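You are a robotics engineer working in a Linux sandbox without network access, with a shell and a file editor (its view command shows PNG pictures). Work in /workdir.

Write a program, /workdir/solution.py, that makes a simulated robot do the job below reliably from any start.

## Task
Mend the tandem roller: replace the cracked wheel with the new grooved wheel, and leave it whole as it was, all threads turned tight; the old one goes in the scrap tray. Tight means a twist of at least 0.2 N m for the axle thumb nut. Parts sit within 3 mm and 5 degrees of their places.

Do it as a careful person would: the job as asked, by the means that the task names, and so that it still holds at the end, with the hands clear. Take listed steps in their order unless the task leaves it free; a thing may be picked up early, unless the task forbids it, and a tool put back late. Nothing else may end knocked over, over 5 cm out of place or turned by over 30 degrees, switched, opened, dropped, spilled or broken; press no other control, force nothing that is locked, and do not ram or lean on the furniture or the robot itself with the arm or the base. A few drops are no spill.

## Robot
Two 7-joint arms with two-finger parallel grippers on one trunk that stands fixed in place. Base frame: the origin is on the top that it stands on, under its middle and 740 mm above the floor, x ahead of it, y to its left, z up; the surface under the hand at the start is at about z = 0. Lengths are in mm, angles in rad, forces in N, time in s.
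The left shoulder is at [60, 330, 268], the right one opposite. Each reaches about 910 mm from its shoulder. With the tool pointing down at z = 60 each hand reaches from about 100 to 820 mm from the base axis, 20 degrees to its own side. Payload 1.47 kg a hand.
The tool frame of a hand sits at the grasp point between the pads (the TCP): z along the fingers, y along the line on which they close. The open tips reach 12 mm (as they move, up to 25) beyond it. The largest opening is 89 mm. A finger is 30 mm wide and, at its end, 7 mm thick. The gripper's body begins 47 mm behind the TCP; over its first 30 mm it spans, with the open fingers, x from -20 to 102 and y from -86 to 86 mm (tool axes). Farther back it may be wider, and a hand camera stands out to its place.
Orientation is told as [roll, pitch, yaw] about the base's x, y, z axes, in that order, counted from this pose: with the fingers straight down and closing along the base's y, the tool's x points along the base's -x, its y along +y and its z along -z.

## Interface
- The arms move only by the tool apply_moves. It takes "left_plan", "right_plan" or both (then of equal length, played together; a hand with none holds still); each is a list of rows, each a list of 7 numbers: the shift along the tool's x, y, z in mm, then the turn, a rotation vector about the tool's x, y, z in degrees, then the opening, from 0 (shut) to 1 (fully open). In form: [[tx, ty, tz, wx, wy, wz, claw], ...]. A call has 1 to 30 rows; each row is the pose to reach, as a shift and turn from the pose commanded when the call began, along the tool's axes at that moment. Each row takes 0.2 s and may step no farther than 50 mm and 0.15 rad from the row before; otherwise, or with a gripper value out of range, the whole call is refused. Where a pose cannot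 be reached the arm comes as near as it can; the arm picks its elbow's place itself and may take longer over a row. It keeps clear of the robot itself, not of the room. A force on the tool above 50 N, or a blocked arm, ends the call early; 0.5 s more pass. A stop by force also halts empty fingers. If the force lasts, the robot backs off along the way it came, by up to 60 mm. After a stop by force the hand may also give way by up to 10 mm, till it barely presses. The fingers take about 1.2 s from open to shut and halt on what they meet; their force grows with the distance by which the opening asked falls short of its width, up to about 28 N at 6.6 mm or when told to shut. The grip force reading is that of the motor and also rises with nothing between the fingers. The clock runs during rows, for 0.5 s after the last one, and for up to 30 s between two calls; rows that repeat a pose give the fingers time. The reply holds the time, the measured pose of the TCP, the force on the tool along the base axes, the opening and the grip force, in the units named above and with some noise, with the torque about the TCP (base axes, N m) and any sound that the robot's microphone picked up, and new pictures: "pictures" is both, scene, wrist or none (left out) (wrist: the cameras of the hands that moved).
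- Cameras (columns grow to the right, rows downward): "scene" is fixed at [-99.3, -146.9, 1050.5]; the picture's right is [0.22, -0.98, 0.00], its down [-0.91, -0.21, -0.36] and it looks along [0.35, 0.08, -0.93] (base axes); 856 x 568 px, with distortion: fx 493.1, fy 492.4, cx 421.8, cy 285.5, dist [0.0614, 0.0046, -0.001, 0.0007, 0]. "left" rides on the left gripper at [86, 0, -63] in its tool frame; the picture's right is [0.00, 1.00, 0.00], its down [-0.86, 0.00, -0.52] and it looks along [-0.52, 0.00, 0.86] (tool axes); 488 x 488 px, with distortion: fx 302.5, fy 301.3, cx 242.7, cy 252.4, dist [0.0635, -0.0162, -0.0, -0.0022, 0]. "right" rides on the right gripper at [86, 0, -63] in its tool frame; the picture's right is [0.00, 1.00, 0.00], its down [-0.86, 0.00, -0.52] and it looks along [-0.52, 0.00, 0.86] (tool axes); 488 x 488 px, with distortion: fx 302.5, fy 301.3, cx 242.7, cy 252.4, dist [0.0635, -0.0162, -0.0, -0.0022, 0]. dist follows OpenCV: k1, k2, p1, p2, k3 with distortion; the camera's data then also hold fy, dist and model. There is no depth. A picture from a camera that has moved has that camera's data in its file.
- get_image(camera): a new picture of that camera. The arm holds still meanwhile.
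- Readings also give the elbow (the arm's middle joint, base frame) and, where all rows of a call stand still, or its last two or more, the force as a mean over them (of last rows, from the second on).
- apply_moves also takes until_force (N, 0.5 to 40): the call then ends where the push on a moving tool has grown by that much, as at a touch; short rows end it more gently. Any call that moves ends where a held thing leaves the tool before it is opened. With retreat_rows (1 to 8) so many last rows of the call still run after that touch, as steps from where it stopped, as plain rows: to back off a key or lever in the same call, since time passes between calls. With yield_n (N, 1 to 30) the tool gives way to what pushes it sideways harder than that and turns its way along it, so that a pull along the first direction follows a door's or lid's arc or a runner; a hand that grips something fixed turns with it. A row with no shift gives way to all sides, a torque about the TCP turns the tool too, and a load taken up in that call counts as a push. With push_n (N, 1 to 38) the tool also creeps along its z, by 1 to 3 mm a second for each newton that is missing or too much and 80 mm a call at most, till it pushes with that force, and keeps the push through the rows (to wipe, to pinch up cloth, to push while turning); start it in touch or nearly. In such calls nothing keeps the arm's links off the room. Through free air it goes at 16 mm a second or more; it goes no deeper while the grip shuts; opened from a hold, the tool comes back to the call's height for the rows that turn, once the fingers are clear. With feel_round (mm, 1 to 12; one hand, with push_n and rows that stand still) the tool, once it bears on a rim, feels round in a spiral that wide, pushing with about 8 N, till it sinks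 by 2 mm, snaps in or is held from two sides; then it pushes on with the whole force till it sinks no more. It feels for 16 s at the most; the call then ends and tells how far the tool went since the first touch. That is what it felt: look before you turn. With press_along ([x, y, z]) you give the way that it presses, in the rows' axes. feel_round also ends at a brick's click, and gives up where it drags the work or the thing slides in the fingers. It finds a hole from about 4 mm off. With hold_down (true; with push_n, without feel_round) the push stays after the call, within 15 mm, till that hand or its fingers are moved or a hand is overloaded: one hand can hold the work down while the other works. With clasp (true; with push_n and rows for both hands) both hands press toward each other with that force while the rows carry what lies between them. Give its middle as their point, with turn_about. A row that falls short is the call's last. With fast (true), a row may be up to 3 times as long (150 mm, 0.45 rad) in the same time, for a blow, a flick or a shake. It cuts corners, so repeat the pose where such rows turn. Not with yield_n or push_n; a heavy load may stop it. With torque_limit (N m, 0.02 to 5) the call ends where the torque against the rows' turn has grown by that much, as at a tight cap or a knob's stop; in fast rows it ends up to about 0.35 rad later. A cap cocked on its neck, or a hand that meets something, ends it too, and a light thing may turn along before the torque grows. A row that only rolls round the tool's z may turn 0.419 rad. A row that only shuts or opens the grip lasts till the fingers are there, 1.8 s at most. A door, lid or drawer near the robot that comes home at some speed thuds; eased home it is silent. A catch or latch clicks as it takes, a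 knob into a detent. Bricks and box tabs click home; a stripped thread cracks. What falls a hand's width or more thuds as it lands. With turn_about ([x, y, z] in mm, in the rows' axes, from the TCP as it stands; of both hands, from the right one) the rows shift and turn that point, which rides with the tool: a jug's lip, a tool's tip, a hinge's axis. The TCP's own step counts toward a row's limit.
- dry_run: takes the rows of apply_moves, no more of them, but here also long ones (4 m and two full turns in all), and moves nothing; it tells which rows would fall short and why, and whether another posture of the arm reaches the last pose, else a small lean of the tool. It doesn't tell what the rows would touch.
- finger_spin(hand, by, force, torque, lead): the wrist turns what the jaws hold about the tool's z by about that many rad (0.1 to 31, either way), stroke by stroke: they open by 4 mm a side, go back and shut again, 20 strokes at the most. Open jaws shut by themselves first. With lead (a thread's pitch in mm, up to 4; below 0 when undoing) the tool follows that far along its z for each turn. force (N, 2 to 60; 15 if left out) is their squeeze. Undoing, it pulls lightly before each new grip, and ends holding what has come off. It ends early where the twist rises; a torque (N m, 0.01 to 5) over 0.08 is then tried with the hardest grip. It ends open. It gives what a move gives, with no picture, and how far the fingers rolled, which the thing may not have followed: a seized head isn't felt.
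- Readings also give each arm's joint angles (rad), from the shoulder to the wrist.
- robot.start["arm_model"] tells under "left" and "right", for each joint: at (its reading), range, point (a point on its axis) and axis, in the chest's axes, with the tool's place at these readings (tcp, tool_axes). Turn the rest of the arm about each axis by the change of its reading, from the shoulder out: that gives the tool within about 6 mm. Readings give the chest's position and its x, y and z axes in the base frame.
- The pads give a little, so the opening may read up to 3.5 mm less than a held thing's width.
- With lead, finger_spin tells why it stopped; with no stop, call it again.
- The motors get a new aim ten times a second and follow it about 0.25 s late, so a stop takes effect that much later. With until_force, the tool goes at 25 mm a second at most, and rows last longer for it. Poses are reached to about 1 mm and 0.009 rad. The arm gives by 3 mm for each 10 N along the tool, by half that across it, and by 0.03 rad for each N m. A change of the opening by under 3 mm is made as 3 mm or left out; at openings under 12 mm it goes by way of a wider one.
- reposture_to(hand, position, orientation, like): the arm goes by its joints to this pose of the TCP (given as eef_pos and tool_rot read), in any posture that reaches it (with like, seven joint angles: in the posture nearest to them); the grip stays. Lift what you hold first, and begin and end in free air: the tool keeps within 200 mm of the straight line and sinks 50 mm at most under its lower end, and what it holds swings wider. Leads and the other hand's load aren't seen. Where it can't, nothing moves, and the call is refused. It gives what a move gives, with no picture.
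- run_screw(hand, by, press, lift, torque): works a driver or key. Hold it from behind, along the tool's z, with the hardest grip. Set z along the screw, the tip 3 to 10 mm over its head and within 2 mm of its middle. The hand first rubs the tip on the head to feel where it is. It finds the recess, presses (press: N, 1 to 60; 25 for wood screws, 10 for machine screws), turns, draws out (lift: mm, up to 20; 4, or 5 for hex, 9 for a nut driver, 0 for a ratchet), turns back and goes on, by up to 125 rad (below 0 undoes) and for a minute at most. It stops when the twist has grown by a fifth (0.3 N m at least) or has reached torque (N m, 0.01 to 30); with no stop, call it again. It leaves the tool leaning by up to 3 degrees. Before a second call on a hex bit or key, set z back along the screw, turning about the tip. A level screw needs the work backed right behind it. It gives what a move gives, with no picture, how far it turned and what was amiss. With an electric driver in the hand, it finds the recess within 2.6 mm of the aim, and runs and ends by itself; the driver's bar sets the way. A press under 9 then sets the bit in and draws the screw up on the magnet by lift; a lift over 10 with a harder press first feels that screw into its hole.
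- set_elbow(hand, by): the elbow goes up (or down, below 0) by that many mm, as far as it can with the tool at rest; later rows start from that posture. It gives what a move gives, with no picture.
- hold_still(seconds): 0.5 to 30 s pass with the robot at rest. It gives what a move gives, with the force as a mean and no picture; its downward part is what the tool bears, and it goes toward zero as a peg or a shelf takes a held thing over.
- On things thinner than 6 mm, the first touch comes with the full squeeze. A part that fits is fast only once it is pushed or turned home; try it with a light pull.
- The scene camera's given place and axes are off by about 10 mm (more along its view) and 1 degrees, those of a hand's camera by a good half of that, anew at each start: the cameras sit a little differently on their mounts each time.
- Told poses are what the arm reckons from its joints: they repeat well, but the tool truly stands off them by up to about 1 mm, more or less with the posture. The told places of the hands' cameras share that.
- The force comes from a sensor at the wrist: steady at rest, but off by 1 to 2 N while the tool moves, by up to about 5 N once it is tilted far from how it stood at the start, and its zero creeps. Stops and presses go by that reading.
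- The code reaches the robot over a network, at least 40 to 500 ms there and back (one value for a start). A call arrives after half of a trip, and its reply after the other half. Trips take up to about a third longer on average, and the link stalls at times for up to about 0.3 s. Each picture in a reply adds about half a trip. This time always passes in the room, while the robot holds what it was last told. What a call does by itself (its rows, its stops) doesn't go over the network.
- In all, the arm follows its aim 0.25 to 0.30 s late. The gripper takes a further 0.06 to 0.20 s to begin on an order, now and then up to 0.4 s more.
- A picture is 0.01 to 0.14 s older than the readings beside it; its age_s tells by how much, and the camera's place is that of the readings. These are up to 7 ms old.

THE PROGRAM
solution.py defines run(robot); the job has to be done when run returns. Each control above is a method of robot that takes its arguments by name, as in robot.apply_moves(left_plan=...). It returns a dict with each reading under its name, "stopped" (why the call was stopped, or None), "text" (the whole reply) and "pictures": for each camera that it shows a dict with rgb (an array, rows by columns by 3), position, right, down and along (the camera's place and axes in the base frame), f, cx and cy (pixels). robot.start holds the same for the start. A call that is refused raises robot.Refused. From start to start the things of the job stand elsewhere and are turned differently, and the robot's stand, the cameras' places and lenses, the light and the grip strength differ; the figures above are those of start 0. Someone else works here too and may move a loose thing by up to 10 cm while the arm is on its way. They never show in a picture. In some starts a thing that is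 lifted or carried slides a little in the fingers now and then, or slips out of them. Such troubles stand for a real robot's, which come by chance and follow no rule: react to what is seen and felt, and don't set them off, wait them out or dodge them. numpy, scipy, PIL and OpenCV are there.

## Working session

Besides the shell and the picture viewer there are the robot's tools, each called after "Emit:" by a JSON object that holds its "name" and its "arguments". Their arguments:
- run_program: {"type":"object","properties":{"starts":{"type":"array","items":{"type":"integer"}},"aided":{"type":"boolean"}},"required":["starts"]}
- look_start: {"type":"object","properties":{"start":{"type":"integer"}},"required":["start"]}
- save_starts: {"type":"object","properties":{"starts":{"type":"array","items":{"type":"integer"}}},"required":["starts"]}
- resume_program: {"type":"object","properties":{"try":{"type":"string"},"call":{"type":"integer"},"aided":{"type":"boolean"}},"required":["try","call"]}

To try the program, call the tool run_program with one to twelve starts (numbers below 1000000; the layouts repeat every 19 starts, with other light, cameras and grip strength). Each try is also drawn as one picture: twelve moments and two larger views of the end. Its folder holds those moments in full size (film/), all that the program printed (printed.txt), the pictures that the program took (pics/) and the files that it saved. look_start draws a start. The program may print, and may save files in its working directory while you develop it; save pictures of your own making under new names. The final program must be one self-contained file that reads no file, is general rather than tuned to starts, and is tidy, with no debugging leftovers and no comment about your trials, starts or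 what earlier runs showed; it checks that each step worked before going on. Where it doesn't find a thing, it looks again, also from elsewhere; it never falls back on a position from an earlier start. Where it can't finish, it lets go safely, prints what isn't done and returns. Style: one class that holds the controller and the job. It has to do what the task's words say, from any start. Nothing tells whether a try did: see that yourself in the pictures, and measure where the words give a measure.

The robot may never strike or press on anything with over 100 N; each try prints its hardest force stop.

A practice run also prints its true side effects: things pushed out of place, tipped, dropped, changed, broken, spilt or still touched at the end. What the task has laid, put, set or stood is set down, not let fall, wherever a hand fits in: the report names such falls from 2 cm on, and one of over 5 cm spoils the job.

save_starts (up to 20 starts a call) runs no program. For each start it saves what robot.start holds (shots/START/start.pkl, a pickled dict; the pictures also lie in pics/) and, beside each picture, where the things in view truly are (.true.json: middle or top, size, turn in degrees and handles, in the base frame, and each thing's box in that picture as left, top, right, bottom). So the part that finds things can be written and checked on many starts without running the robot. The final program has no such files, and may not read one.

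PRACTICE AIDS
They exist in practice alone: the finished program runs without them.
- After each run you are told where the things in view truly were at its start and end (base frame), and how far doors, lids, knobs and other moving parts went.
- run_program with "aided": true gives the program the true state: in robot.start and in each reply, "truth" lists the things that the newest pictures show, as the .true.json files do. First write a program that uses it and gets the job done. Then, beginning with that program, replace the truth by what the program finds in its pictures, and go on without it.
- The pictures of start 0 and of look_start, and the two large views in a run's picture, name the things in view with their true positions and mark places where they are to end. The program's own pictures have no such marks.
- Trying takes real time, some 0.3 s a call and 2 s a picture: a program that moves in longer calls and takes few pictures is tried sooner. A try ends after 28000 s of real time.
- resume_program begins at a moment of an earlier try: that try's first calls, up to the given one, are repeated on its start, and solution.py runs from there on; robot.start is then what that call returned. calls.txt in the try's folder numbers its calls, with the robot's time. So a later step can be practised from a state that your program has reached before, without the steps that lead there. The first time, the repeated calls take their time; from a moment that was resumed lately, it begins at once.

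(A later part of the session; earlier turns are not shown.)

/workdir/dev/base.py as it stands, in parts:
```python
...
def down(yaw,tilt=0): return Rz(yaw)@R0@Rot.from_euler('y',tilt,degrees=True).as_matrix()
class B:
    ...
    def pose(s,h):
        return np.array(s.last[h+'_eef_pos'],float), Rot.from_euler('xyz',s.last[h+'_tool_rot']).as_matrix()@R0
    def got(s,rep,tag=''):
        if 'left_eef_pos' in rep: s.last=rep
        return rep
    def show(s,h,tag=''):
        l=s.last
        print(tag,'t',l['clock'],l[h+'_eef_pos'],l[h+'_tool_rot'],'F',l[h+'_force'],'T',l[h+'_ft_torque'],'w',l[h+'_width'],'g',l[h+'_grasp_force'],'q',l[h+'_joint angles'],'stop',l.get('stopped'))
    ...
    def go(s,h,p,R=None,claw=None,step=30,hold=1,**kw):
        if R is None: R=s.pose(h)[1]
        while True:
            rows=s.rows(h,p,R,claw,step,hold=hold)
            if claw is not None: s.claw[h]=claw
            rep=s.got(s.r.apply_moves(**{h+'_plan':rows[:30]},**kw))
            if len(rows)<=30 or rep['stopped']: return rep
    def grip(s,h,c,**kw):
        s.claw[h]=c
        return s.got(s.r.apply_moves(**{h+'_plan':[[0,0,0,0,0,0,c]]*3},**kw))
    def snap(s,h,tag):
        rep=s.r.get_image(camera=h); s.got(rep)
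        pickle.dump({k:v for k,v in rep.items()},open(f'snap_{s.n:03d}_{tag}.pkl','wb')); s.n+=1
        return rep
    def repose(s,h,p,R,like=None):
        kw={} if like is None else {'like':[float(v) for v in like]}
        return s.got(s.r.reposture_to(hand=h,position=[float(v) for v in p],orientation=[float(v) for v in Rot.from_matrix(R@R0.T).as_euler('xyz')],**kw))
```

```bash
cd /workdir; ls runs/002_start1 runs/002_start1/pics | head -70 | tr '\n' ' '; echo; cut -c1-1500 runs/002_start1/printed.txt | head -62 | grep -v "^right_" | cut -c1-900; head -12 runs/002_start1/calls.txt | cut -c1-250
```

```text
runs/002_start1: calls.txt film film.png pics printed.txt snap_000_v.pkl snap_001_v.pkl snap_002_v.pkl snap_003_v.pkl snap_004_v.pkl snap_005_v.pkl snap_006_v.pkl snap_007_v.pkl snap_008_v.pkl snap_009_g.pkl snap_010_g.pkl snap_011_g.pkl snap_012_g.pkl solution.py  runs/002_start1/pics: 000_left.json 000_left.png 000_right.json 000_right.png 000_scene.json 000_scene.png 007_left.json 007_left.png 009_left.json 009_left.png 011_left.json 011_left.png 014_left.json 014_left.png 016_left.json 016_left.png 019_left.json 019_left.png 021_left.json 021_left.png 024_left.json 024_left.png 026_left.json 026_left.png 030_left.json 030_left.png 032_left.json 032_left.png 034_left.json 034_left.png 037_left.json 037_left.png 
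['Refused', 'start']
{'stopped': None, 'text': 'left hand would fall short: row 1 (row 1: joint 7 at its end (1 is at the shoulder); short by 66.0 mm and 0.367 rad; another posture of the arm reaches the last pose)', 'left hand would fall short': 'row 1 (row 1: joint 7 at its end (1 is at the shoulder); short by 66.0 mm and 0.367 rad; another posture of the arm reaches the last pose)', 'truth': [{'name': 'grooved wheel', 'centre': [679.0, 167.0, 7.0], 'size': [48.0, 48.0, 14.0], 'yaw': 22.0, 'tilt': 0, 'foot_top_z': [0.0, 14.0]}, {'name': 'grooved wheel', 'centre': [511.0, 65.0, 13.0], 'size': [48.0, 48.0, 14.0], 'yaw': 180.0, 'tilt': 0, 'foot_top_z': [6.0, 20.0]}, {'name': 'carriage cover', 'centre': [550.0, 57.0, 34.0], 'size': [160.0, 46.0, 8.0], 'yaw': 180.0, 'tilt': 0, 'foot_top_z': [29.0, 38.0]}, {'name': 'axle thumb nut', 'centre': [589.0, 65.0, 45.0], 'size': [27.0, 27.0, 16.0], 'yaw': 180.0, 'tilt':
{'stopped': None, 'text': 'left hand would fall short: row 1 (row 1: the arm is stretched; short by 238.0 mm and 0.0 rad; no clear posture reaches the last pose from here)', 'left hand would fall short': 'row 1 (row 1: the arm is stretched; short by 238.0 mm and 0.0 rad; no clear posture reaches the last pose from here)', 'truth': [{'name': 'grooved wheel', 'centre': [679.0, 167.0, 7.0], 'size': [48.0, 48.0, 14.0], 'yaw': 22.0, 'tilt': 0, 'foot_top_z': [0.0, 14.0]}, {'name': 'grooved wheel', 'centre': [511.0, 65.0, 13.0], 'size': [48.0, 48.0, 14.0], 'yaw': 180.0, 'tilt': 0, 'foot_top_z': [6.0, 20.0]}, {'name': 'carriage cover', 'centre': [550.0, 57.0, 34.0], 'size': [160.0, 46.0, 8.0], 'yaw': 180.0, 'tilt': 0, 'foot_top_z': [29.0, 38.0]}, {'name': 'axle thumb nut', 'centre': [589.0, 65.0, 45.0], 'size': [27.0, 27.0, 16.0], 'yaw': 180.0, 'tilt': 0, 'foot_top_z': [37.0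, 53.0]}, {'name': 'a
{'stopped': None, 'text': "left hand would fall short: row 2 (row 2: the arm would meet the robot's body; short by 138.0 mm and 0.0 rad; no clear posture reaches the last pose from here)", 'left hand would fall short': "row 2 (row 2: the arm would meet the robot's body; short by 138.0 mm and 0.0 rad; no clear posture reaches the last pose from here)", 'truth': [{'name': 'grooved wheel', 'centre': [679.0, 167.0, 7.0], 'size': [48.0, 48.0, 14.0], 'yaw': 22.0, 'tilt': 0, 'foot_top_z': [0.0, 14.0]}, {'name': 'grooved wheel', 'centre': [511.0, 65.0, 13.0], 'size': [48.0, 48.0, 14.0], 'yaw': 180.0, 'tilt': 0, 'foot_top_z': [6.0, 20.0]}, {'name': 'carriage cover', 'centre': [550.0, 57.0, 34.0], 'size': [160.0, 46.0, 8.0], 'yaw': 180.0, 'tilt': 0, 'foot_top_z': [29.0, 38.0]}, {'name': 'axle thumb nut', 'centre': [589.0, 65.0, 45.0], 'size': [27.0, 27.0, 16.0], 'yaw': 180.0, 'tilt': 0, 'foot_top_
clock: 4.9
left_eef_pos: [449.7, 200.0, 300.0]
left_tool_rot: [0.004, 0.0, -1.571]
left_force: [-0.1, -0.1, 0.0]
left_ft_torque: [0.01, -0.03, -0.01]
left_width: 88.8
left_grasp_force: 0.1
left_joint angles: [-1.496, -1.229, 1.002, 1.977, 1.004, 1.908, 1.038]
left_elbow: [83.8, 61.0, 392.9]
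chest position: [0.1, -0.0, 268.1]
chest axes: [[1.0, 0.0, 0.0], [0.0, 1.0, 0.0], [0.0, 0.0, 1.0]]
0 t 7.1 [549.9, 64.7, 199.6] [-0.002, 0.004, -1.569] F [-0.1, 0.1, 0.0] T [-0.02, -0.01, 0.0] w 88.8 g 0.1 q [-1.665, -1.309, 1.342, 1.618, 1.29, 1.78, 1.37] stop None
{'stopped': None, 'text': 'taken', 'taken': '', 'truth': [{'name': 'grooved wheel', 'centre': [679.0, 167.0, 7.0], 'size': [48.0, 48.0, 14.0], 'yaw': 22.0, 'tilt': 0, 'foot_top_z': [0.0, 14.0]}, {'name': 'grooved wheel', 'centre': [511.0, 65.0, 13.0], 'size': [48.0, 48.0, 14.0], 'yaw': 180.0, 'tilt': 0, 'foot_top_z': [6.0, 20.0]}, {'name': 'carriage cover', 'centre': [550.0, 57.0, 34.0], 'size': [160.0, 46.0, 8.0], 'yaw': 180.0, 'tilt': 0, 'foot_top_z': [29.0, 38.0]}, {'name': 'axle thumb nut', 'centre': [589.0, 65.0, 45.0], 'size': [27.0, 27.0, 16.0], 'yaw': 180.0, 'tilt': 0, 'foot_top_z': [37.0, 53.0]}, {'name': 'axle thumb nut', 'centre': [511.0, 65.0, 45.0], 'size': [27.0, 27.0, 16.0], 'yaw': 180.0, 'tilt': 0, 'foot_top_z': [37.0, 53.0]}, {'name': 'cracked wheel', 'centre': [589.0, 65.0, 13.0], 'size': [48.0, 48.0, 14.0], 'yaw': 180.0, 'tilt': 0, 'foot_top_z': [6.0, 20.0]}, {'name': 
1 t 8.6 [549.6, 65.4, 119.7] [-0.002, 0.002, -1.569] F [0.0, 0.1, -0.1] T [-0.02, 0.01, 0.01] w 88.8 g 0.0 q [-1.627, -1.424, 1.44, 1.726, 1.401, 1.677, 1.342] stop None
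2 t 10.5 [589.7, 64.5, 85.2] [-0.002, -0.009, -1.573] F [0.0, 0.0, -0.3] T [0.01, 0.01, 0.0] w 88.8 g 0.0 q [-1.831, -1.002, 1.957, 1.62, 0.99, 1.223, 1.478] stop None
3 t 12.6 [588.5, 64.8, 85.3] [0.002, 0.0, -0.787] F [-0.2, 0.2, -0.1] T [-0.02, -0.02, 0.0] w 88.8 g 0.0 q [-1.82, -1.016, 1.941, 1.621, 0.997, 1.23, 2.262] stop None
4 t 14.7 [589.4, 64.7, 84.8] [0.003, 0.0, 0.0] F [-0.1, 0.1, -0.1] T [-0.01, 0.0, -0.01] w 88.8 g 0.0 q [-1.831, -1.002, 1.958, 1.618, 0.977, 1.22, 3.058] stop None
5 t 19.0 [588.4, 65.3, 85.0] [0.0, 0.0, -2.355] F [-0.1, 0.2, -0.1] T [-0.03, -0.01, -0.01] w 88.8 g 0.1 q [-2.002, -0.764, 2.285, 1.658, 0.656, 1.03, 0.853] stop None
6 t 21.1 [589.1, 65.3, 85.4] [0.0, 0.0, -3.139] F [0.0, 0.0, -0.2] T [-0.01, 0.0, 0.0] w 88.8 g 0.1 q [-2.091, -0.705, 2.412, 1.663, 0.545, 0.986, 0.131] stop None
7 t 24.4 [550.2, 19.7, 119.2] [0.003, 0.002, -1.578] F [-0.2, 0.2, -0.1] T [-0.02, -0.01, -0.01] w 88.8 g 0.1 q [-1.772, -0.764, 2.107, 1.682, 0.717, 1.121, 1.689] stop None
8 t 25.9 [510.3, 65.3, 85.3] [0.0, -0.007, -1.571] F [-0.1, 0.0, -0.1] T [0.01, -0.01, -0.01] w 88.8 g 0.0 q [-1.649, -0.679, 2.054, 1.969, 0.752, 0.963, 1.597] stop None
0.7 t 29.6 [449.3, 199.1, 100.4] [-0.002, 0.003, -1.569] F [0.0, 0.1, 0.0] T [-0.01, 0.0, -0.01] w 62.0 g 0.0 q [-1.295, -0.405, 1.609, 2.402, 0.569, 0.812, 1.477] stop None
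0.55 t 31.4 [449.3, 199.1, 100.4] [-0.002, 0.003, -1.569] F [0.0, 0.1, 0.0] T [-0.01, 0.0, -0.01] w 48.8 g 0.1 q [-1.295, -0.405, 1.609, 2.402, 0.569, 0.812, 1.477] stop None
0.3 t 33.5 [449.3, 199.1, 100.4] [-0.002, 0.003, -1.569] F [0.0, 0.0, 0.0] T [-0.01, 0.0, -0.01] w 26.7 g 0.2 q [-1.295, -0.405, 1.609, 2.402, 0.569, 0.812, 1.477] stop None
0.0 t 35.4 [449.3, 199.1, 100.4] [-0.002, 0.003, -1.569] F [-0.1, 0.1, -0.1] T [-0.01, 0.0, -0.01] w 0.0 g 22.2 q [-1.295, -0.405, 1.609, 2.402, 0.569, 0.812, 1.477] stop None
above t 38.0 [450.8, 200.4, 32.3] [0.0, 0.002, -1.569] F [-0.1, 0.3, -0.1] T [-0.04, -0.01, -0.01] w 0.0 g 22.8 q [-1.639, -0.489, 2.009, 2.414, 0.766, 0.656, 1.34] stop None
('touch', 0.0) t 40.0 [450.6, 200.2, 23.8] [0.0, 0.002, -1.569] F [-0.2, 0.1, 0.2] T [-0.01, 0.03, 0.0] w 0.0 g 22.2 q [-1.669, -0.508, 2.049, 2.412, 0.801, 0.644, 1.318] stop stopped in row 7 (left hand): the force on the tool changed by as much as was asked; the commanded pose now lies on the row's line, as far along as the tool got
clock: 40.0
left_eef_pos: [450.6, 200.2, 23.8]
left_tool_rot: [0.0, 0.002, -1.569]
left_force: [-0.2, 0.1, 0.2]
left_ft_torque: [-0.01, 0.03, 0.0]
left_width: 0.0
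left_grasp_force: 22.2
left_joint angles: [-1.669, -0.508, 2.049, 2.412, 0.801, 0.644, 1.318]
left_elbow: [121.9, 171.8, 512.1]
left joints allow a turn about the tool's z of: [4.887, -1.92]
chest position: [0.1, -0.0, 268.1]
chest axes: [[1.0, 0.0, 0.0], [0.0, 1.0, 0.0], [0.0, 0.0, 1.0]]
stopped in row 7 (left hand): the force on the tool changed by as much as was asked; the commanded pose now lies on the row's line, as far along as the tool got
above t 43.8 [449.4, 200.2, 32.3] [-0.003, -0.005, -1.569] F [-0.1, 0.1, -0.2] T [-0.01, 0.01, 0.02] w 22.1 g 0.1 q [-1.637, -0.487, 2.005, 2.416, 0.775, 0.663, 1.332] stop None
('touch', 0.25) t 45.5 [450.6, 199.7, 24.9] [-0.003, -0.005, -1.569] F [0.1, 0.2, 0.5] T [-0.01, 0.01, -0.01] w 22.1 g 0.1 q [-1.667, -0.508, 2.042, 2.409, 0.806, 0.653, 1.311] stop stopped in row 6 (left hand): the force on the tool changed by as much as was asked; the commanded pose now lies on the row's line, as far along as the tool got
1 0.1 s dry_run
2 0.1 s dry_run
3 0.2 s dry_run
4 4.9 s reposture_to
5 7.1 s apply_moves
6 7.2 s get_image
7 8.6 s apply_moves
8 8.7 s get_image
9 10.5 s apply_moves
10 10.6 s get_image
11 12.6 s apply_moves
12 12.7 s get_image
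```

```bash
cd /workdir; cat > dev/mont.py <<'EOF'
import sys,cv2,numpy as np
def mont(files,out,cols=4,size=None,labels=None):
    ims=[]
    for i,f in enumerate(files):
        im=cv2.imread(f) if isinstance(f,str) else f.copy()
        if size: im=cv2.resize(im,size if isinstance(size,tuple) else (size,size),interpolation=cv2.INTER_AREA if im.shape[1]>(size[0] if isinstance(size,tuple) else size) else cv2.INTER_CUBIC)
        lab=labels[i] if labels else (f.split('/')[-1][:-4] if isinstance(f,str) else str(i))
        cv2.putText(im,str(lab),(3,14),cv2.FONT_HERSHEY_SIMPLEX,0.45,(0,255,255),1)
        ims.append(im)
    while len(ims)%cols: ims.append(np.zeros_like(ims[0]))
    cv2.imwrite(out,np.vstack([np.hstack(ims[i:i+cols]) for i in range(0,len(ims),cols)]))
if __name__=='__main__':
    mont(sys.argv[3:],'/workdir/v/a.png',int(sys.argv[1]),int(sys.argv[2]) or None)
EOF
P=runs/002_start1/pics; python3 dev/mont.py 3 0 $P/007_left.png $P/009_left.png $P/011_left.png $P/016_left.png $P/024_left.png $P/034_left.png
```

```text
(no output)
```

View /workdir/v/a.png

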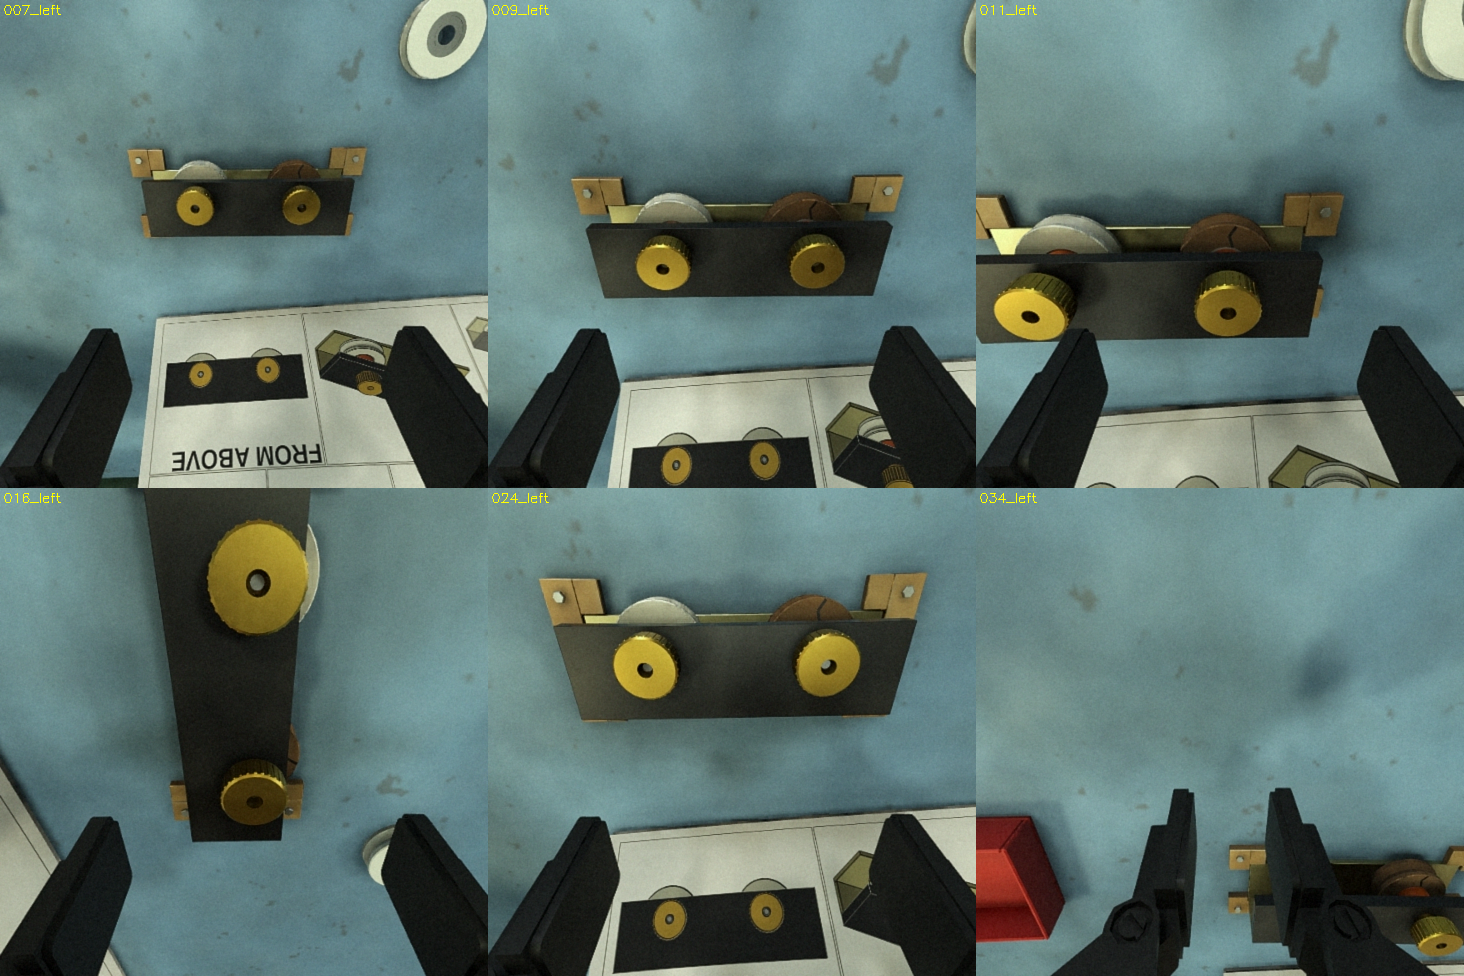

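```bash
cd /workdir/dev; cat > e2.py <<'EOF'
def tail(rep): return [l for l in rep['text'].split('\n') if not l.startswith(('left_','right_','chest','clock'))]
def tr(rep,names): return [(t['name'],t.get('centre'),t.get('yaw'),t.get('tilt')) for t in rep.get('truth',[]) if any(n in t['name'] for n in names)]
def run(robot):
    b=B(robot); h='left'
    b.repose(h,[450,200,300],down(-90))
    R=down(-90)
    for k,(x,park) in enumerate([(589,[560,200]),(511,[500,200])]):
        b.go(h,[x,65,110],R,claw=0.5); b.go(h,[x,65,65],R,step=15); b.go(h,[x,65,65],R); b.show(h,'at nut'); b.snap(h,'nut')
        for i in range(5):
            rep=b.got(robot.finger_spin(hand=h,by=-31 if (i or k) else -6.28,lead=-1.0)); b.show(h,'spin'); print(tail(rep), [a for a in rep if not a.startswith(('left_','right_','chest'))])
            r2=b.snap(h,'spin'); print(tr(r2,['nut']))
            if rep[h+'_grasp_force']>5: break
        b.claw[h]=0.0
        p,Rn=b.pose(h)
        b.go(h,p+[0,0,30],Rn,step=10); b.show(h,'lift'); print(tr(b.snap(h,'held'),['nut']))
        b.go(h,park+[100],R); print(tr(b.snap(h,'held'),['nut'])); b.go(h,park+[40],R); b.go(h,park+[20],R,until_force=4,step=2); b.show(h,'down'); 
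        b.grip(h,0.5); b.go(h,park+[70],R); print(tr(b.snap(h,'parked'),['nut']))
        b.go(h,park+[110],R)
    b.go(h,[550,65,110],R,claw=1.0); b.snap(h,'cover')
    b.go(h,[550,20,110],R,claw=1.0); b.snap(h,'cover')
EOF
cat base.py e2.py > ../solution.py
```

```text
(no output)
```

Emit:
{"name": "run_program", "arguments": {"starts": [1], "aided": true}}

```text
start 1: the program ran to its end; ended at 555 s after 49 calls; force stops 0; side effects: none; picture: runs/003_start1/film.png
truly, at the start (base frame, mm): grooved wheel middle [679.0, 167.0, 7.0], turned 22.0 degrees; grooved wheel middle [511.0, 65.0, 13.0], turned 180.0 degrees; carriage cover middle [550.0, 57.0, 34.0], turned 180.0 degrees; axle thumb nut middle [589.0, 65.0, 45.0], turned 180.0 degrees; axle thumb nut middle [511.0, 65.0, 45.0], turned 180.0 degrees; cracked wheel middle [589.0, 65.0, 13.0], turned 180.0 degrees; scrap tray top [250.0, 80.0, 4.0], turned 180.0 degrees; scrap tray middle [250.0, 80.0, 15.0], turned 180.0 degrees; tandem roller carriage middle [550.0, 57.0, 24.0], turned 180.0 degrees; leaflet middle [667.0, -162.0, 133.0], turned -175.0 degrees
truly, at the end (base frame, mm): grooved wheel middle [679.0, 167.0, 7.0], turned 22.0 degrees; grooved wheel middle [510.0, 65.0, 13.0], turned -180.0 degrees; carriage cover middle [550.0, 58.0, 34.0], turned 180.0 degrees; axle thumb nut middle [589.0, 65.0, 51.0], turned 99.0 degrees; axle thumb nut middle [501.0, 201.0, 8.0], turned 180.0 degrees; cracked wheel middle [589.0, 65.0, 13.0], turned 180.0 degrees; scrap tray top [250.0, 80.0, 4.0], turned 180.0 degrees; tandem roller carriage middle [550.0, 57.0, 24.0], turned 180.0 degrees; leaflet middle [667.0, -162.0, 133.0], turned -175.0 degrees;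 scrap tray middle [250.0, 80.0, 15.0], turned 180.0 degrees
e force on the tool changed by as much as was asked; the commanded pose now lies on the row's line, as far along as the tool got
[('axle thumb nut', [589.0, 65.0, 51.0], 99.0, 0), ('axle thumb nut', [511.0, 65.0, 45.0], -180.0, 0)]
at nut t 353.2 [511.2, 64.3, 65.1] [0.0, 0.0, -1.571] F [-0.5, -0.3, 0.1] T [0.04, -0.09, 0.02] w 43.9 g 0.1 q [0.665, 0.405, -0.14, 2.016, 0.084, 0.726, 2.046] stop None
spin t 418.2 [509.4, 64.7, 66.7] [0.002, 0.0, -0.333] F [-0.4, -0.4, -0.1] T [0.07, -0.06, 0.01] w 40.9 g 0.0 q [1.14, 0.485, -0.646, 2.009, 0.408, 0.777, 3.061] stop None
['fingers rolled: -13.788', 'strokes: 5'] ['stopped', 'text', 'clock', 'fingers rolled', 'strokes', 'truth', 'pictures']
[('axle thumb nut', [588.0, 65.0, 51.0], 99.0, 0), ('axle thumb nut', [510.0, 65.0, 48.0], -109.0, 0)]
spin t 494.6 [509.0, 65.6, 68.9] [0.0, 0.008, -0.334] F [-0.2, -0.4, 0.0] T [0.08, -0.03, 0.02] w 40.9 g 0.0 q [1.14, 0.483, -0.651, 2.002, 0.408, 0.796, 3.058] stop None
['fingers rolled: -15.708', 'strokes: 6'] ['stopped', 'text', 'clock', 'fingers rolled', 'strokes', 'truth', 'pictures']
[('axle thumb nut', [588.0, 65.0, 51.0], 99.0, 0), ('axle thumb nut', [510.0, 65.0, 50.0], 71.0, 0)]
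spin t 539.5 [510.1, 65.7, 77.6] [-0.002, 0.004, -0.328] F [-0.2, -0.3, -0.7] T [0.06, -0.04, 0.03] w 26.7 g 28.0 q [1.15, 0.468, -0.667, 2.0, 0.4, 0.808, 3.067] stop it has come off its thread and is still held
['fingers rolled: -9.425', 'strokes: 4', 'stopped: it has come off its thread and is still held'] ['stopped', 'text', 'clock', 'fingers rolled', 'strokes', 'truth', 'pictures']
[('axle thumb nut', [589.0, 65.0, 51.0], 99.0, 0), ('axle thumb nut', [510.0, 66.0, 58.0], -109.0, 1)]
lift t 541.2 [510.4, 65.6, 107.1] [-0.002, 0.005, -0.33] F [-0.4, -0.4, -0.6] T [0.08, -0.08, 0.02] w 26.7 g 28.4 q [1.253, 0.445, -0.789, 1.976, 0.408, 0.888, 3.06] stop None
[('axle thumb nut', [589.0, 65.0, 51.0], 99.0, 0), ('axle thumb nut', [511.0, 66.0, 87.0], -109.0, 1)]
[('axle thumb nut', [589.0, 65.0, 51.0], 99.0, 0), ('axle thumb nut', [500.0, 201.0, 80.0], 180.0, 1)]
down t 547.6 [500.1, 199.8, 28.0] [0.002, -0.002, -1.567] F [-0.8, -0.7, 0.5] T [0.1, -0.05, 0.03] w 26.7 g 28.4 q [0.883, 0.384, -0.579, 2.276, 0.389, 0.572, 1.581] stop stopped in row 9 (left hand): the force on the tool changed by as much as was asked; the commanded pose now lies on the row's line, as far along as the tool got
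[('axle thumb nut', [589.0, 65.0, 51.0], 99.0, 0), ('axle thumb nut', [501.0, 201.0, 8.0], 180.0, 0)]
```

```bash
cd /workdir; ls runs; head -24 runs/003_start1/printed.txt | cut -c1-330; cat runs/003_start1/calls.txt | tr '\n' ';'; ls runs/003_start1/pics | grep png | tr '\n' ' '
```

```text
002_start1
003_start1
at nut t 11.6 [588.4, 65.1, 65.5] [0.002, -0.002, -1.571] F [0.0, 0.0, -0.1] T [0.01, 0.01, 0.01] w 44.9 g 0.1 q [0.017, 0.668, 0.538, 1.689, -0.415, 0.897, 2.295] stop None
spin t 54.9 [588.1, 65.3, 66.7] [-0.007, 0.0, -1.583] F [0.1, 0.1, -0.3] T [0.0, 0.01, 0.0] w 40.9 g 0.1 q [0.429, 0.595, 0.042, 1.696, -0.026, 0.859, 2.039] stop None
['fingers rolled: -6.283', 'strokes: 4'] ['stopped', 'text', 'clock', 'fingers rolled', 'strokes', 'truth', 'pictures']
[('axle thumb nut', [589.0, 65.0, 46.0], -179.0, 0), ('axle thumb nut', [511.0, 65.0, 45.0], -180.0, 0)]
spin t 118.2 [588.2, 64.8, 68.5] [-0.012, -0.006, -0.361] F [-0.2, 0.1, -0.2] T [-0.01, -0.03, 0.0] w 40.9 g 0.1 q [0.803, 0.627, -0.407, 1.7, 0.323, 0.874, 3.039] stop None
['fingers rolled: -13.788', 'strokes: 5'] ['stopped', 'text', 'clock', 'fingers rolled', 'strokes', 'truth', 'pictures']
[('axle thumb nut', [589.0, 65.0, 49.0], -110.0, 0), ('axle thumb nut', [511.0, 65.0, 45.0], -180.0, 0)]
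spin t 180.5 [586.9, 64.8, 70.6] [0.007, -0.007, -0.358] F [-0.2, 0.4, -0.1] T [-0.06, -0.03, 0.0] w 40.9 g 0.1 q [0.84, 0.627, -0.442, 1.705, 0.321, 0.876, 3.049] stop None
['fingers rolled: -12.566', 'strokes: 5'] ['stopped', 'text', 'clock', 'fingers rolled', 'strokes', 'truth', 'pictures']
[('axle thumb nut', [589.0, 65.0, 51.0], -109.0, 0), ('axle thumb nut', [511.0, 65.0, 45.0], -180.0, 0)]
spin t 269.6 [587.6, 64.8, 72.2] [0.0, -0.011, 1.203] F [-0.3, 0.0, -0.2] T [0.01, -0.05, 0.01] w 40.9 g 0.0 q [0.108, 0.628, 0.431, 1.691, -0.333, 0.895, -1.262] stop it turns too hard, or the strokes slip, at about 0.44 N m
['fingers rolled: -10.507', 'strokes: 9', 'stopped: it turns too hard, or the strokes slip, at about 0.44 N m'] ['stopped', 'text', 'clock', 'fingers rolled', 'strokes', 'truth', 'pictures']
[('axle thumb nut', [589.0, 65.0, 51.0], -111.0, 0), ('axle thumb nut', [511.0, 65.0, 45.0], -180.0, 0)]
spin t 335.6 [587.0, 64.4, 73.9] [-0.007, 0.005, -3.108] F [-0.5, -0.4, 0.1] T [0.07, -0.08, 0.01] w 40.9 g 0.0 q [0.417, 0.578, 0.061, 1.703, -0.056, 0.86, 0.538] stop None
['fingers rolled: -9.32', 'strokes: 8'] ['stopped', 'text', 'clock', 'fingers rolled', 'strokes', 'truth', 'pictures']
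[('axle thumb nut', [589.0, 65.0, 51.0], 99.0, 0), ('axle thumb nut', [511.0, 65.0, 45.0], -180.0, 0)]
lift t 337.1 [586.8, 64.5, 104.0] [-0.007, 0.005, -3.108] F [-0.4, -0.2, 0.0] T [0.03, -0.06, 0.0] w 0.0 g 18.2 q [0.415, 0.531, 0.065, 1.686, -0.051, 0.927, 0.534] stop None
[('axle thumb nut', [589.0, 65.0, 51.0], 99.0, 0), ('axle thumb nut', [511.0, 65.0, 45.0], -180.0, 0)]
[('axle thumb nut', [589.0, 65.0, 51.0], 99.0, 0), ('axle thumb nut', [511.0, 65.0, 45.0], -180.0, 0)]
down t 344.1 [560.4, 199.7, 23.4] [0.0, 0.0, -1.57] F [-0.7, -0.2, 0.7] T [0.05, -0.06, 0.01] w 0.0 g 18.4 q [0.452, 0.482, -0.202, 2.051, 0.161, 0.623, 1.712] stop stopped in row 10 (left hand): the force on the tool changed by as much as was asked; the commanded pose now lies on the row's line, as far along as the tool got
[('axle thumb nut', [589.0, 65.0, 51.0], 99.0, 0), ('axle thumb nut', [511.0, 65.0, 45.0], -180.0, 0)]
at nut t 353.2 [511.2, 64.3, 65.1] [0.0, 0.0, -1.571] F [-0.5, -0.3, 0.1] T [0.04, -0.09, 0.02] w 43.9 g 0.1 q [0.665, 0.405, -0.14, 2.016, 0.084, 0.726, 2.046] stop None
spin t 418.2 [509.4, 64.7, 66.7] [0.002, 0.0, -0.333] F [-0.4, -0.4, -0.1] T [0.07, -0.06, 0.01] w 40.9 g 0.0 q [1.14, 0.485, -0.646, 2.009, 0.408, 0.777, 3.061] stop None
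['fingers rolled: -13.788', 'strokes: 5'] ['stopped', 'text', 'clock', 'fingers rolled', 'strokes', 'truth', 'pictures']
1 4.7 s reposture_to;2 9.0 s apply_moves;3 10.6 s apply_moves;4 11.6 s apply_moves;5 11.6 s get_image;6 54.9 s finger_spin;7 55.0 s get_image;8 118.2 s finger_spin;9 118.3 s get_image;10 180.5 s finger_spin;11 180.6 s get_image;12 269.6 s finger_spin;13 269.7 s get_image;14 335.6 s finger_spin;15 335.6 s get_image;16 337.1 s apply_moves;17 337.1 s get_image;18 340.1 s apply_moves;19 340.2 s get_image;20 341.5 s apply_moves;21 344.1 s apply_moves;22 346.1 s apply_moves;23 347.3 s apply_moves;24 347.5 s get_image;25 348.7 s apply_moves;26 350.7 s apply_moves;27 352.3 s apply_moves;28 353.2 s apply_moves;29 353.3 s get_image;30 418.2 s finger_spin;31 418.3 s get_image;32 494.6 s finger_spin;33 494.6 s get_image;34 539.5 s finger_spin;35 539.5 s get_image;36 541.2 s apply_moves;37 541.2 s get_image;38 543.9 s apply_moves;39 543.9 s get_image;40 545.4 s apply_moves;41 547.6 s apply_moves;42 549.2 s apply_moves;43 550.4 s apply_moves;44 550.5 s get_image;45 551.7 s apply_moves;46 553.5 s apply_moves;47 553.6 s get_image;48 554.8 s apply_moves;49 554.9 s get_image;000_left.png 000_right.png 000_scene.png 006_left.png 009_left.png 012_left.png 015_left.png 018_left.png 021_left.png 023_left.png 025_left.png 030_left.png 036_left.png 039_left.png 042_left.png 045_left.png 047_left.png 049_left.png 054_left.png 057_left.png 059_left.png 
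```

```bash
cd /workdir; P=runs/003_start1/pics; python3 dev/mont.py 4 420 $P/006_left.png $P/015_left.png $P/018_left.png $P/021_left.png $P/045_left.png $P/049_left.png $P/054_left.png $P/057_left.png
```

```text
(no output)
```

View /workdir/v/a.png

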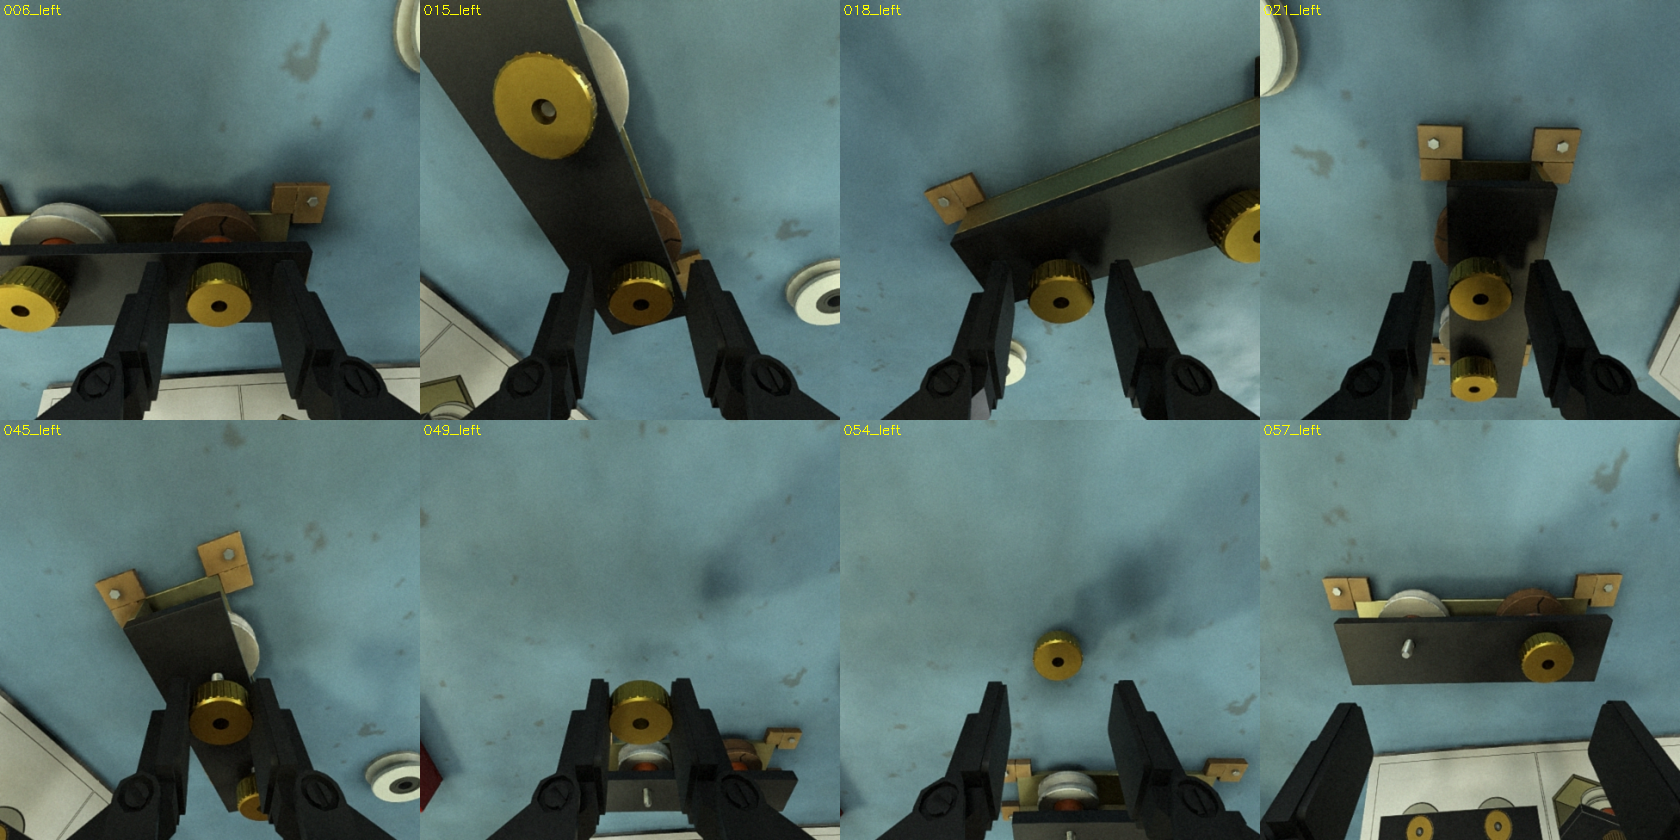

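```bash
cd /workdir/dev; cat >> base.py <<'EOF'
    def sh(s,h,tag=''):
        l=s.last
        print(tag,'t',l['clock'],l[h+'_eef_pos'],[round(float(np.degrees(v)),1) for v in l[h+'_tool_rot']],'F',l[h+'_force'],'T',l[h+'_ft_torque'],'w',l[h+'_width'],'g',l[h+'_grasp_force'],tail(l) or '')
def tail(rep): return [l[:170] for l in rep['text'].split('\n') if not l.startswith(('left_','right_','chest','clock','left joints','right joints'))]
def tr(rep,names): return [(t['name'][:12],t.get('centre'),t.get('yaw'),t.get('tilt')) for t in rep.get('truth',[]) if any(n in t['name'] for n in names)]
EOF
cat > e3.py <<'EOF'
def run(robot):
    b=B(robot); h='left'
    c=np.array([588.7,65,70.])
    for st in range(3):
        b.go(h,c,down(-170),claw=0.42); b.go(h,c,down(-170)); b.sh(h,'open')
        b.grip(h,0.0); b.sh(h,'shut')
        for k in range(4):
            rows=[[0,0,-0.03*j,0,0,-11.25*j,0] for j in range(1,5)]; rows+=[rows[-1]]*2
            rep=b.got(robot.apply_moves(left_plan=rows,pictures='wrist')); b.sh(h,'turn'); print(tr(rep,['nut'])[0])
        rep=b.got(robot.apply_moves(left_plan=[[0,0,-j,0,0,0,0] for j in range(1,9)],until_force=5,pictures='wrist')); b.sh(h,'pull'); print(tr(rep,['nut','cover']))
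        if not rep['stopped']: break
        c[2]+=0.5
        b.grip(h,0.42)
    rep=b.got(robot.apply_moves(left_plan=[[0,0,-2*j,0,0,0,0] for j in range(1,9)],until_force=5,pictures='wrist')); b.sh(h,'pull'); print(tr(rep,['nut','cover']))
EOF
cat base.py e3.py > ../solution.py
```

```text
(no output)
```

Emit:
{"name": "resume_program", "arguments": {"try": "003_start1", "call": 10, "aided": true}}

```text
start 1: the program ran to its end; ended at 217 s after 18 calls; force stops 0; side effects: tr nut0 is still touched; picture: runs/004_start1/film.png
truly, at the start (base frame, mm): grooved wheel middle [679.0, 167.0, 7.0], turned 22.0 degrees; grooved wheel middle [511.0, 65.0, 13.0], turned 180.0 degrees; carriage cover middle [550.0, 57.0, 34.0], turned 180.0 degrees; axle thumb nut middle [589.0, 65.0, 45.0], turned 180.0 degrees; axle thumb nut middle [511.0, 65.0, 45.0], turned 180.0 degrees; cracked wheel middle [589.0, 65.0, 13.0], turned 180.0 degrees; scrap tray top [250.0, 80.0, 4.0], turned 180.0 degrees; scrap tray middle [250.0, 80.0, 15.0], turned 180.0 degrees; tandem roller carriage middle [550.0, 57.0, 24.0], turned 180.0 degrees; leaflet middle [667.0, -162.0, 133.0], turned -175.0 degrees
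truly, at the end (base frame, mm): grooved wheel middle [679.0, 167.0, 7.0], turned 22.0 degrees; grooved wheel middle [511.0, 65.0, 13.0], turned 180.0 degrees; carriage cover middle [551.0, 57.0, 34.0], turned 180.0 degrees; axle thumb nut middle [589.0, 64.0, 76.0], turned -131.0 degrees; axle thumb nut middle [512.0, 65.0, 45.0], turned -180.0 degrees; cracked wheel middle [590.0, 65.0, 13.0], turned 180.0 degrees; scrap tray top [250.0, 80.0, 4.0], turned 180.0 degrees; tandem roller carriage middle [551.0, 57.0, 24.0], turned 180.0 degrees; leaflet middle [667.0, -162.0, 133.0], turned -175.0 degrees; scrap tray middle [250.0, 80.0, 15.0], turned 180.0 degrees
, 70.2] [-0.2, 0.1, -80.1] F [-3.7, 1.9, 1.5] T [-0.02, -0.04, -0.01] w 26.7 g 28.2 
('axle thumb n', [590.0, 65.0, 51.0], -19.0, 0)
turn t 193.2 [587.6, 64.9, 70.0] [-0.1, 0.4, -35.0] F [-3.6, 1.5, 1.3] T [-0.01, -0.03, -0.03] w 26.7 g 28.0 
('axle thumb n', [590.0, 65.0, 51.0], 26.0, 0)
turn t 194.6 [587.8, 65.4, 69.9] [-0.1, 0.7, -0.2] F [-4.3, 1.7, 1.0] T [-0.01, 0.09, 0.01] w 26.7 g 28.6 ['left hand out of reach, approached as far as the arm can: row 4 (row 4: the arm would meet the other arm; short by 0.0 mm and 0.175 rad)']
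('axle thumb n', [590.0, 65.0, 51.0], 60.0, 0)
pull t 196.1 [587.9, 65.2, 69.9] [-0.1, 0.7, -0.4] F [-1.0, 0.3, -1.4] T [-0.04, 0.0, -0.01] w 26.7 g 27.5 ["stopped in row 4 (left hand): the force on the tool changed by as much as was asked; the commanded pose now lies on the row's line, as far along as the tool got"]
[('carriage cov', [551.0, 57.0, 34.0], 180.0, 0), ('axle thumb n', [590.0, 65.0, 51.0], 60.0, 0), ('axle thumb n', [512.0, 65.0, 45.0], -180.0, 0)]
open t 203.7 [588.5, 64.6, 70.1] [0.1, 0.1, -170.1] F [-0.2, 0.1, -0.1] T [-0.02, -0.03, 0.01] w 37.0 g 0.0 
shut t 205.5 [588.5, 64.8, 70.1] [0.1, 0.1, -170.1] F [-0.3, 0.9, 0.0] T [-0.01, -0.02, 0.0] w 26.4 g 27.4 
turn t 207.3 [588.6, 64.8, 70.2] [0.0, 0.2, -124.8] F [-0.1, 0.2, 0.3] T [0.0, -0.05, 0.01] w 26.4 g 27.7 
('axle thumb n', [590.0, 65.0, 51.0], 105.0, 0)
turn t 209.2 [588.8, 64.9, 70.3] [0.0, 0.2, -79.8] F [-0.2, -0.1, 0.0] T [0.01, -0.02, 0.02] w 26.4 g 28.3 
('axle thumb n', [590.0, 65.0, 51.0], 150.0, 0)
turn t 211.0 [588.9, 64.7, 70.4] [0.1, 0.2, -34.8] F [-0.2, 0.2, 0.0] T [-0.02, -0.03, 0.0] w 26.4 g 28.0 
('axle thumb n', [589.0, 64.0, 51.0], -165.0, 0)
turn t 212.4 [588.6, 64.8, 71.2] [0.2, 0.1, -0.8] F [-0.4, 0.1, -0.2] T [0.01, -0.07, 0.01] w 26.4 g 28.0 ['left hand out of reach, approached as far as the arm can: row 4 (row 4: the arm would meet the other arm; short by 0.0 mm and 0.192 rad)']
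('axle thumb n', [589.0, 64.0, 52.0], -131.0, 0)
pull t 214.7 [588.1, 64.7, 79.4] [0.1, 0.1, -0.9] F [-0.4, 0.3, -0.4] T [-0.04, -0.06, 0.01] w 26.4 g 28.0 
[('carriage cov', [551.0, 57.0, 34.0], 180.0, 0), ('axle thumb n', [589.0, 64.0, 60.0], -131.0, 0), ('axle thumb n', [512.0, 65.0, 45.0], -180.0, 0)]
pull t 216.9 [588.4, 64.7, 94.9] [0.1, 0.1, -0.9] F [-0.3, 0.2, -0.6] T [-0.02, -0.06, 0.01] w 26.4 g 28.2 
[('carriage cov', [551.0, 57.0, 34.0], 180.0, 0), ('axle thumb n', [589.0, 64.0, 76.0], -131.0, 0), ('axle thumb n', [512.0, 65.0, 45.0], -180.0, 0)]
```

```bash
cd /workdir
stat -c '%y %n' runs/003_start1/solution.py runs/003_start1/snap_000* runs/003_start1/film.png runs/004_start1/solution.py runs/004_start1/film.png
cd dev; cat >> base.py <<'EOF'
    def turn(s,h,deg,dz=0,claw=None,per=24,hold=0,**kw):
        n=int(np.ceil(abs(deg)/per)); c=s.claw[h] if claw is None else claw; s.claw[h]=c
EOF
python3 - <<'EOF'
src=open('base.py').read()
i=src.index('def tail(rep)'); j=src.index('    def turn(s,h,deg')
src=src[:i]+'''    def turn(s,h,deg,dz=0,claw=None,per=23.9,hold=0,**kw):
        n=int(np.ceil(abs(deg)/per)); c=s.claw[h] if claw is None else claw; s.claw[h]=c
        rows=[[0,0,dz*j/n,0,0,deg*j/n,c] for j in range(1,n+1)]; rows+=[rows[-1]]*hold
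        return s.got(s.r.apply_moves(**{h+'_plan':rows},**kw))
    def jaws(s,h,mm,n=1,**kw):
        s.claw[h]=mm/88.9
        return s.got(s.r.apply_moves(**{h+'_plan':[[0,0,0,0,0,0,mm/88.9]]*n},**kw))
    def yaw(s,h): return np.degrees(s.last[h+'_tool_rot'][2])
'''+src[i:j]
open('base.py','w').write(src)
EOF
cat > e4.py <<'EOF'
def run(robot):
    b=B(robot); h='left'
    p,R=b.pose('right'); b.go('right',[p[0],p[1],500],R)
    p,R=b.pose(h); b.go(h,[450,200,330],R); b.turn(h,170); b.sh(h,'turned')
    b.go(h,[589,65,130],down(170))
    print(b.last['left_joint angles'],b.last['right_joint angles'],b.last['right_elbow'])
    # small step response
    for ax in (0,1):
        out=[]
        for k in range(8):
            r=[0,0,0,0,0,0,1.]; r[ax]=0.25 if k<5 else -0.25
            b.got(robot.apply_moves(left_plan=[r,r])); out.append(b.last['left_eef_pos'])
        print(out)
    for k,(x,park) in enumerate([(589,[560,190]),(511,[500,190])]):
        z=65.
        y0=-27+180-120
        b.go(h,[x,65,110],down(153),claw=0.42); b.go(h,[x,65,z],down(153),step=15); b.turn(h,120); b.sh(h,'at nut')
        for i in range(12):
            b.go(h,[x,65,z],down(b.yaw(h)),hold=0)
            b.jaws(h,0); b.sh(h,'shut')
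            rep=b.turn(h,-240,dz=-240/360,hold=2,pictures='wrist' if i%4==0 else 'none'); b.sh(h,'turn'); print(tr(rep,['nut']))
            z+=240/360
            if i>=8:
                rep=b.got(robot.apply_moves(left_plan=[[0,0,-j,0,0,0,0] for j in range(1,7)],until_force=4)); b.sh(h,'pull')
                if not rep['stopped']: break
            b.jaws(h,37); b.turn(h,240)
        p,Rn=b.pose(h)
        b.go(h,p+[0,0,25],Rn,step=10); b.sh(h,'lift'); print(tr(b.snap(h,'held'),['nut']))
        b.go(h,park+[100],down(153)); print(tr(b.snap(h,'held'),['nut'])); b.go(h,park+[40],down(153)); b.go(h,park+[20],down(153),until_force=4,step=2); b.sh(h,'down'); 
        b.jaws(h,45); b.go(h,park+[70]); print(tr(b.snap(h,'parked'),['nut']))
        b.go(h,park+[110])
    b.go(h,[550,65,110],down(90),claw=1.0); b.snap(h,'cover')
    b.go(h,[550,57,110],down(180),claw=1.0); b.snap(h,'cover')
EOF
cat base.py e4.py > ../solution.py
```

```text
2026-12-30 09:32:37.304295103 +0000 runs/003_start1/solution.py
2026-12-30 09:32:46.881938064 +0000 runs/003_start1/snap_000_nut.pkl
1970-01-01 00:00:00.000000000 +0000 runs/003_start1/film.png
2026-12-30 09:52:12.139843091 +0000 runs/004_start1/solution.py
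1970-01-01 00:00:00.000000000 +0000 runs/004_start1/film.png
```

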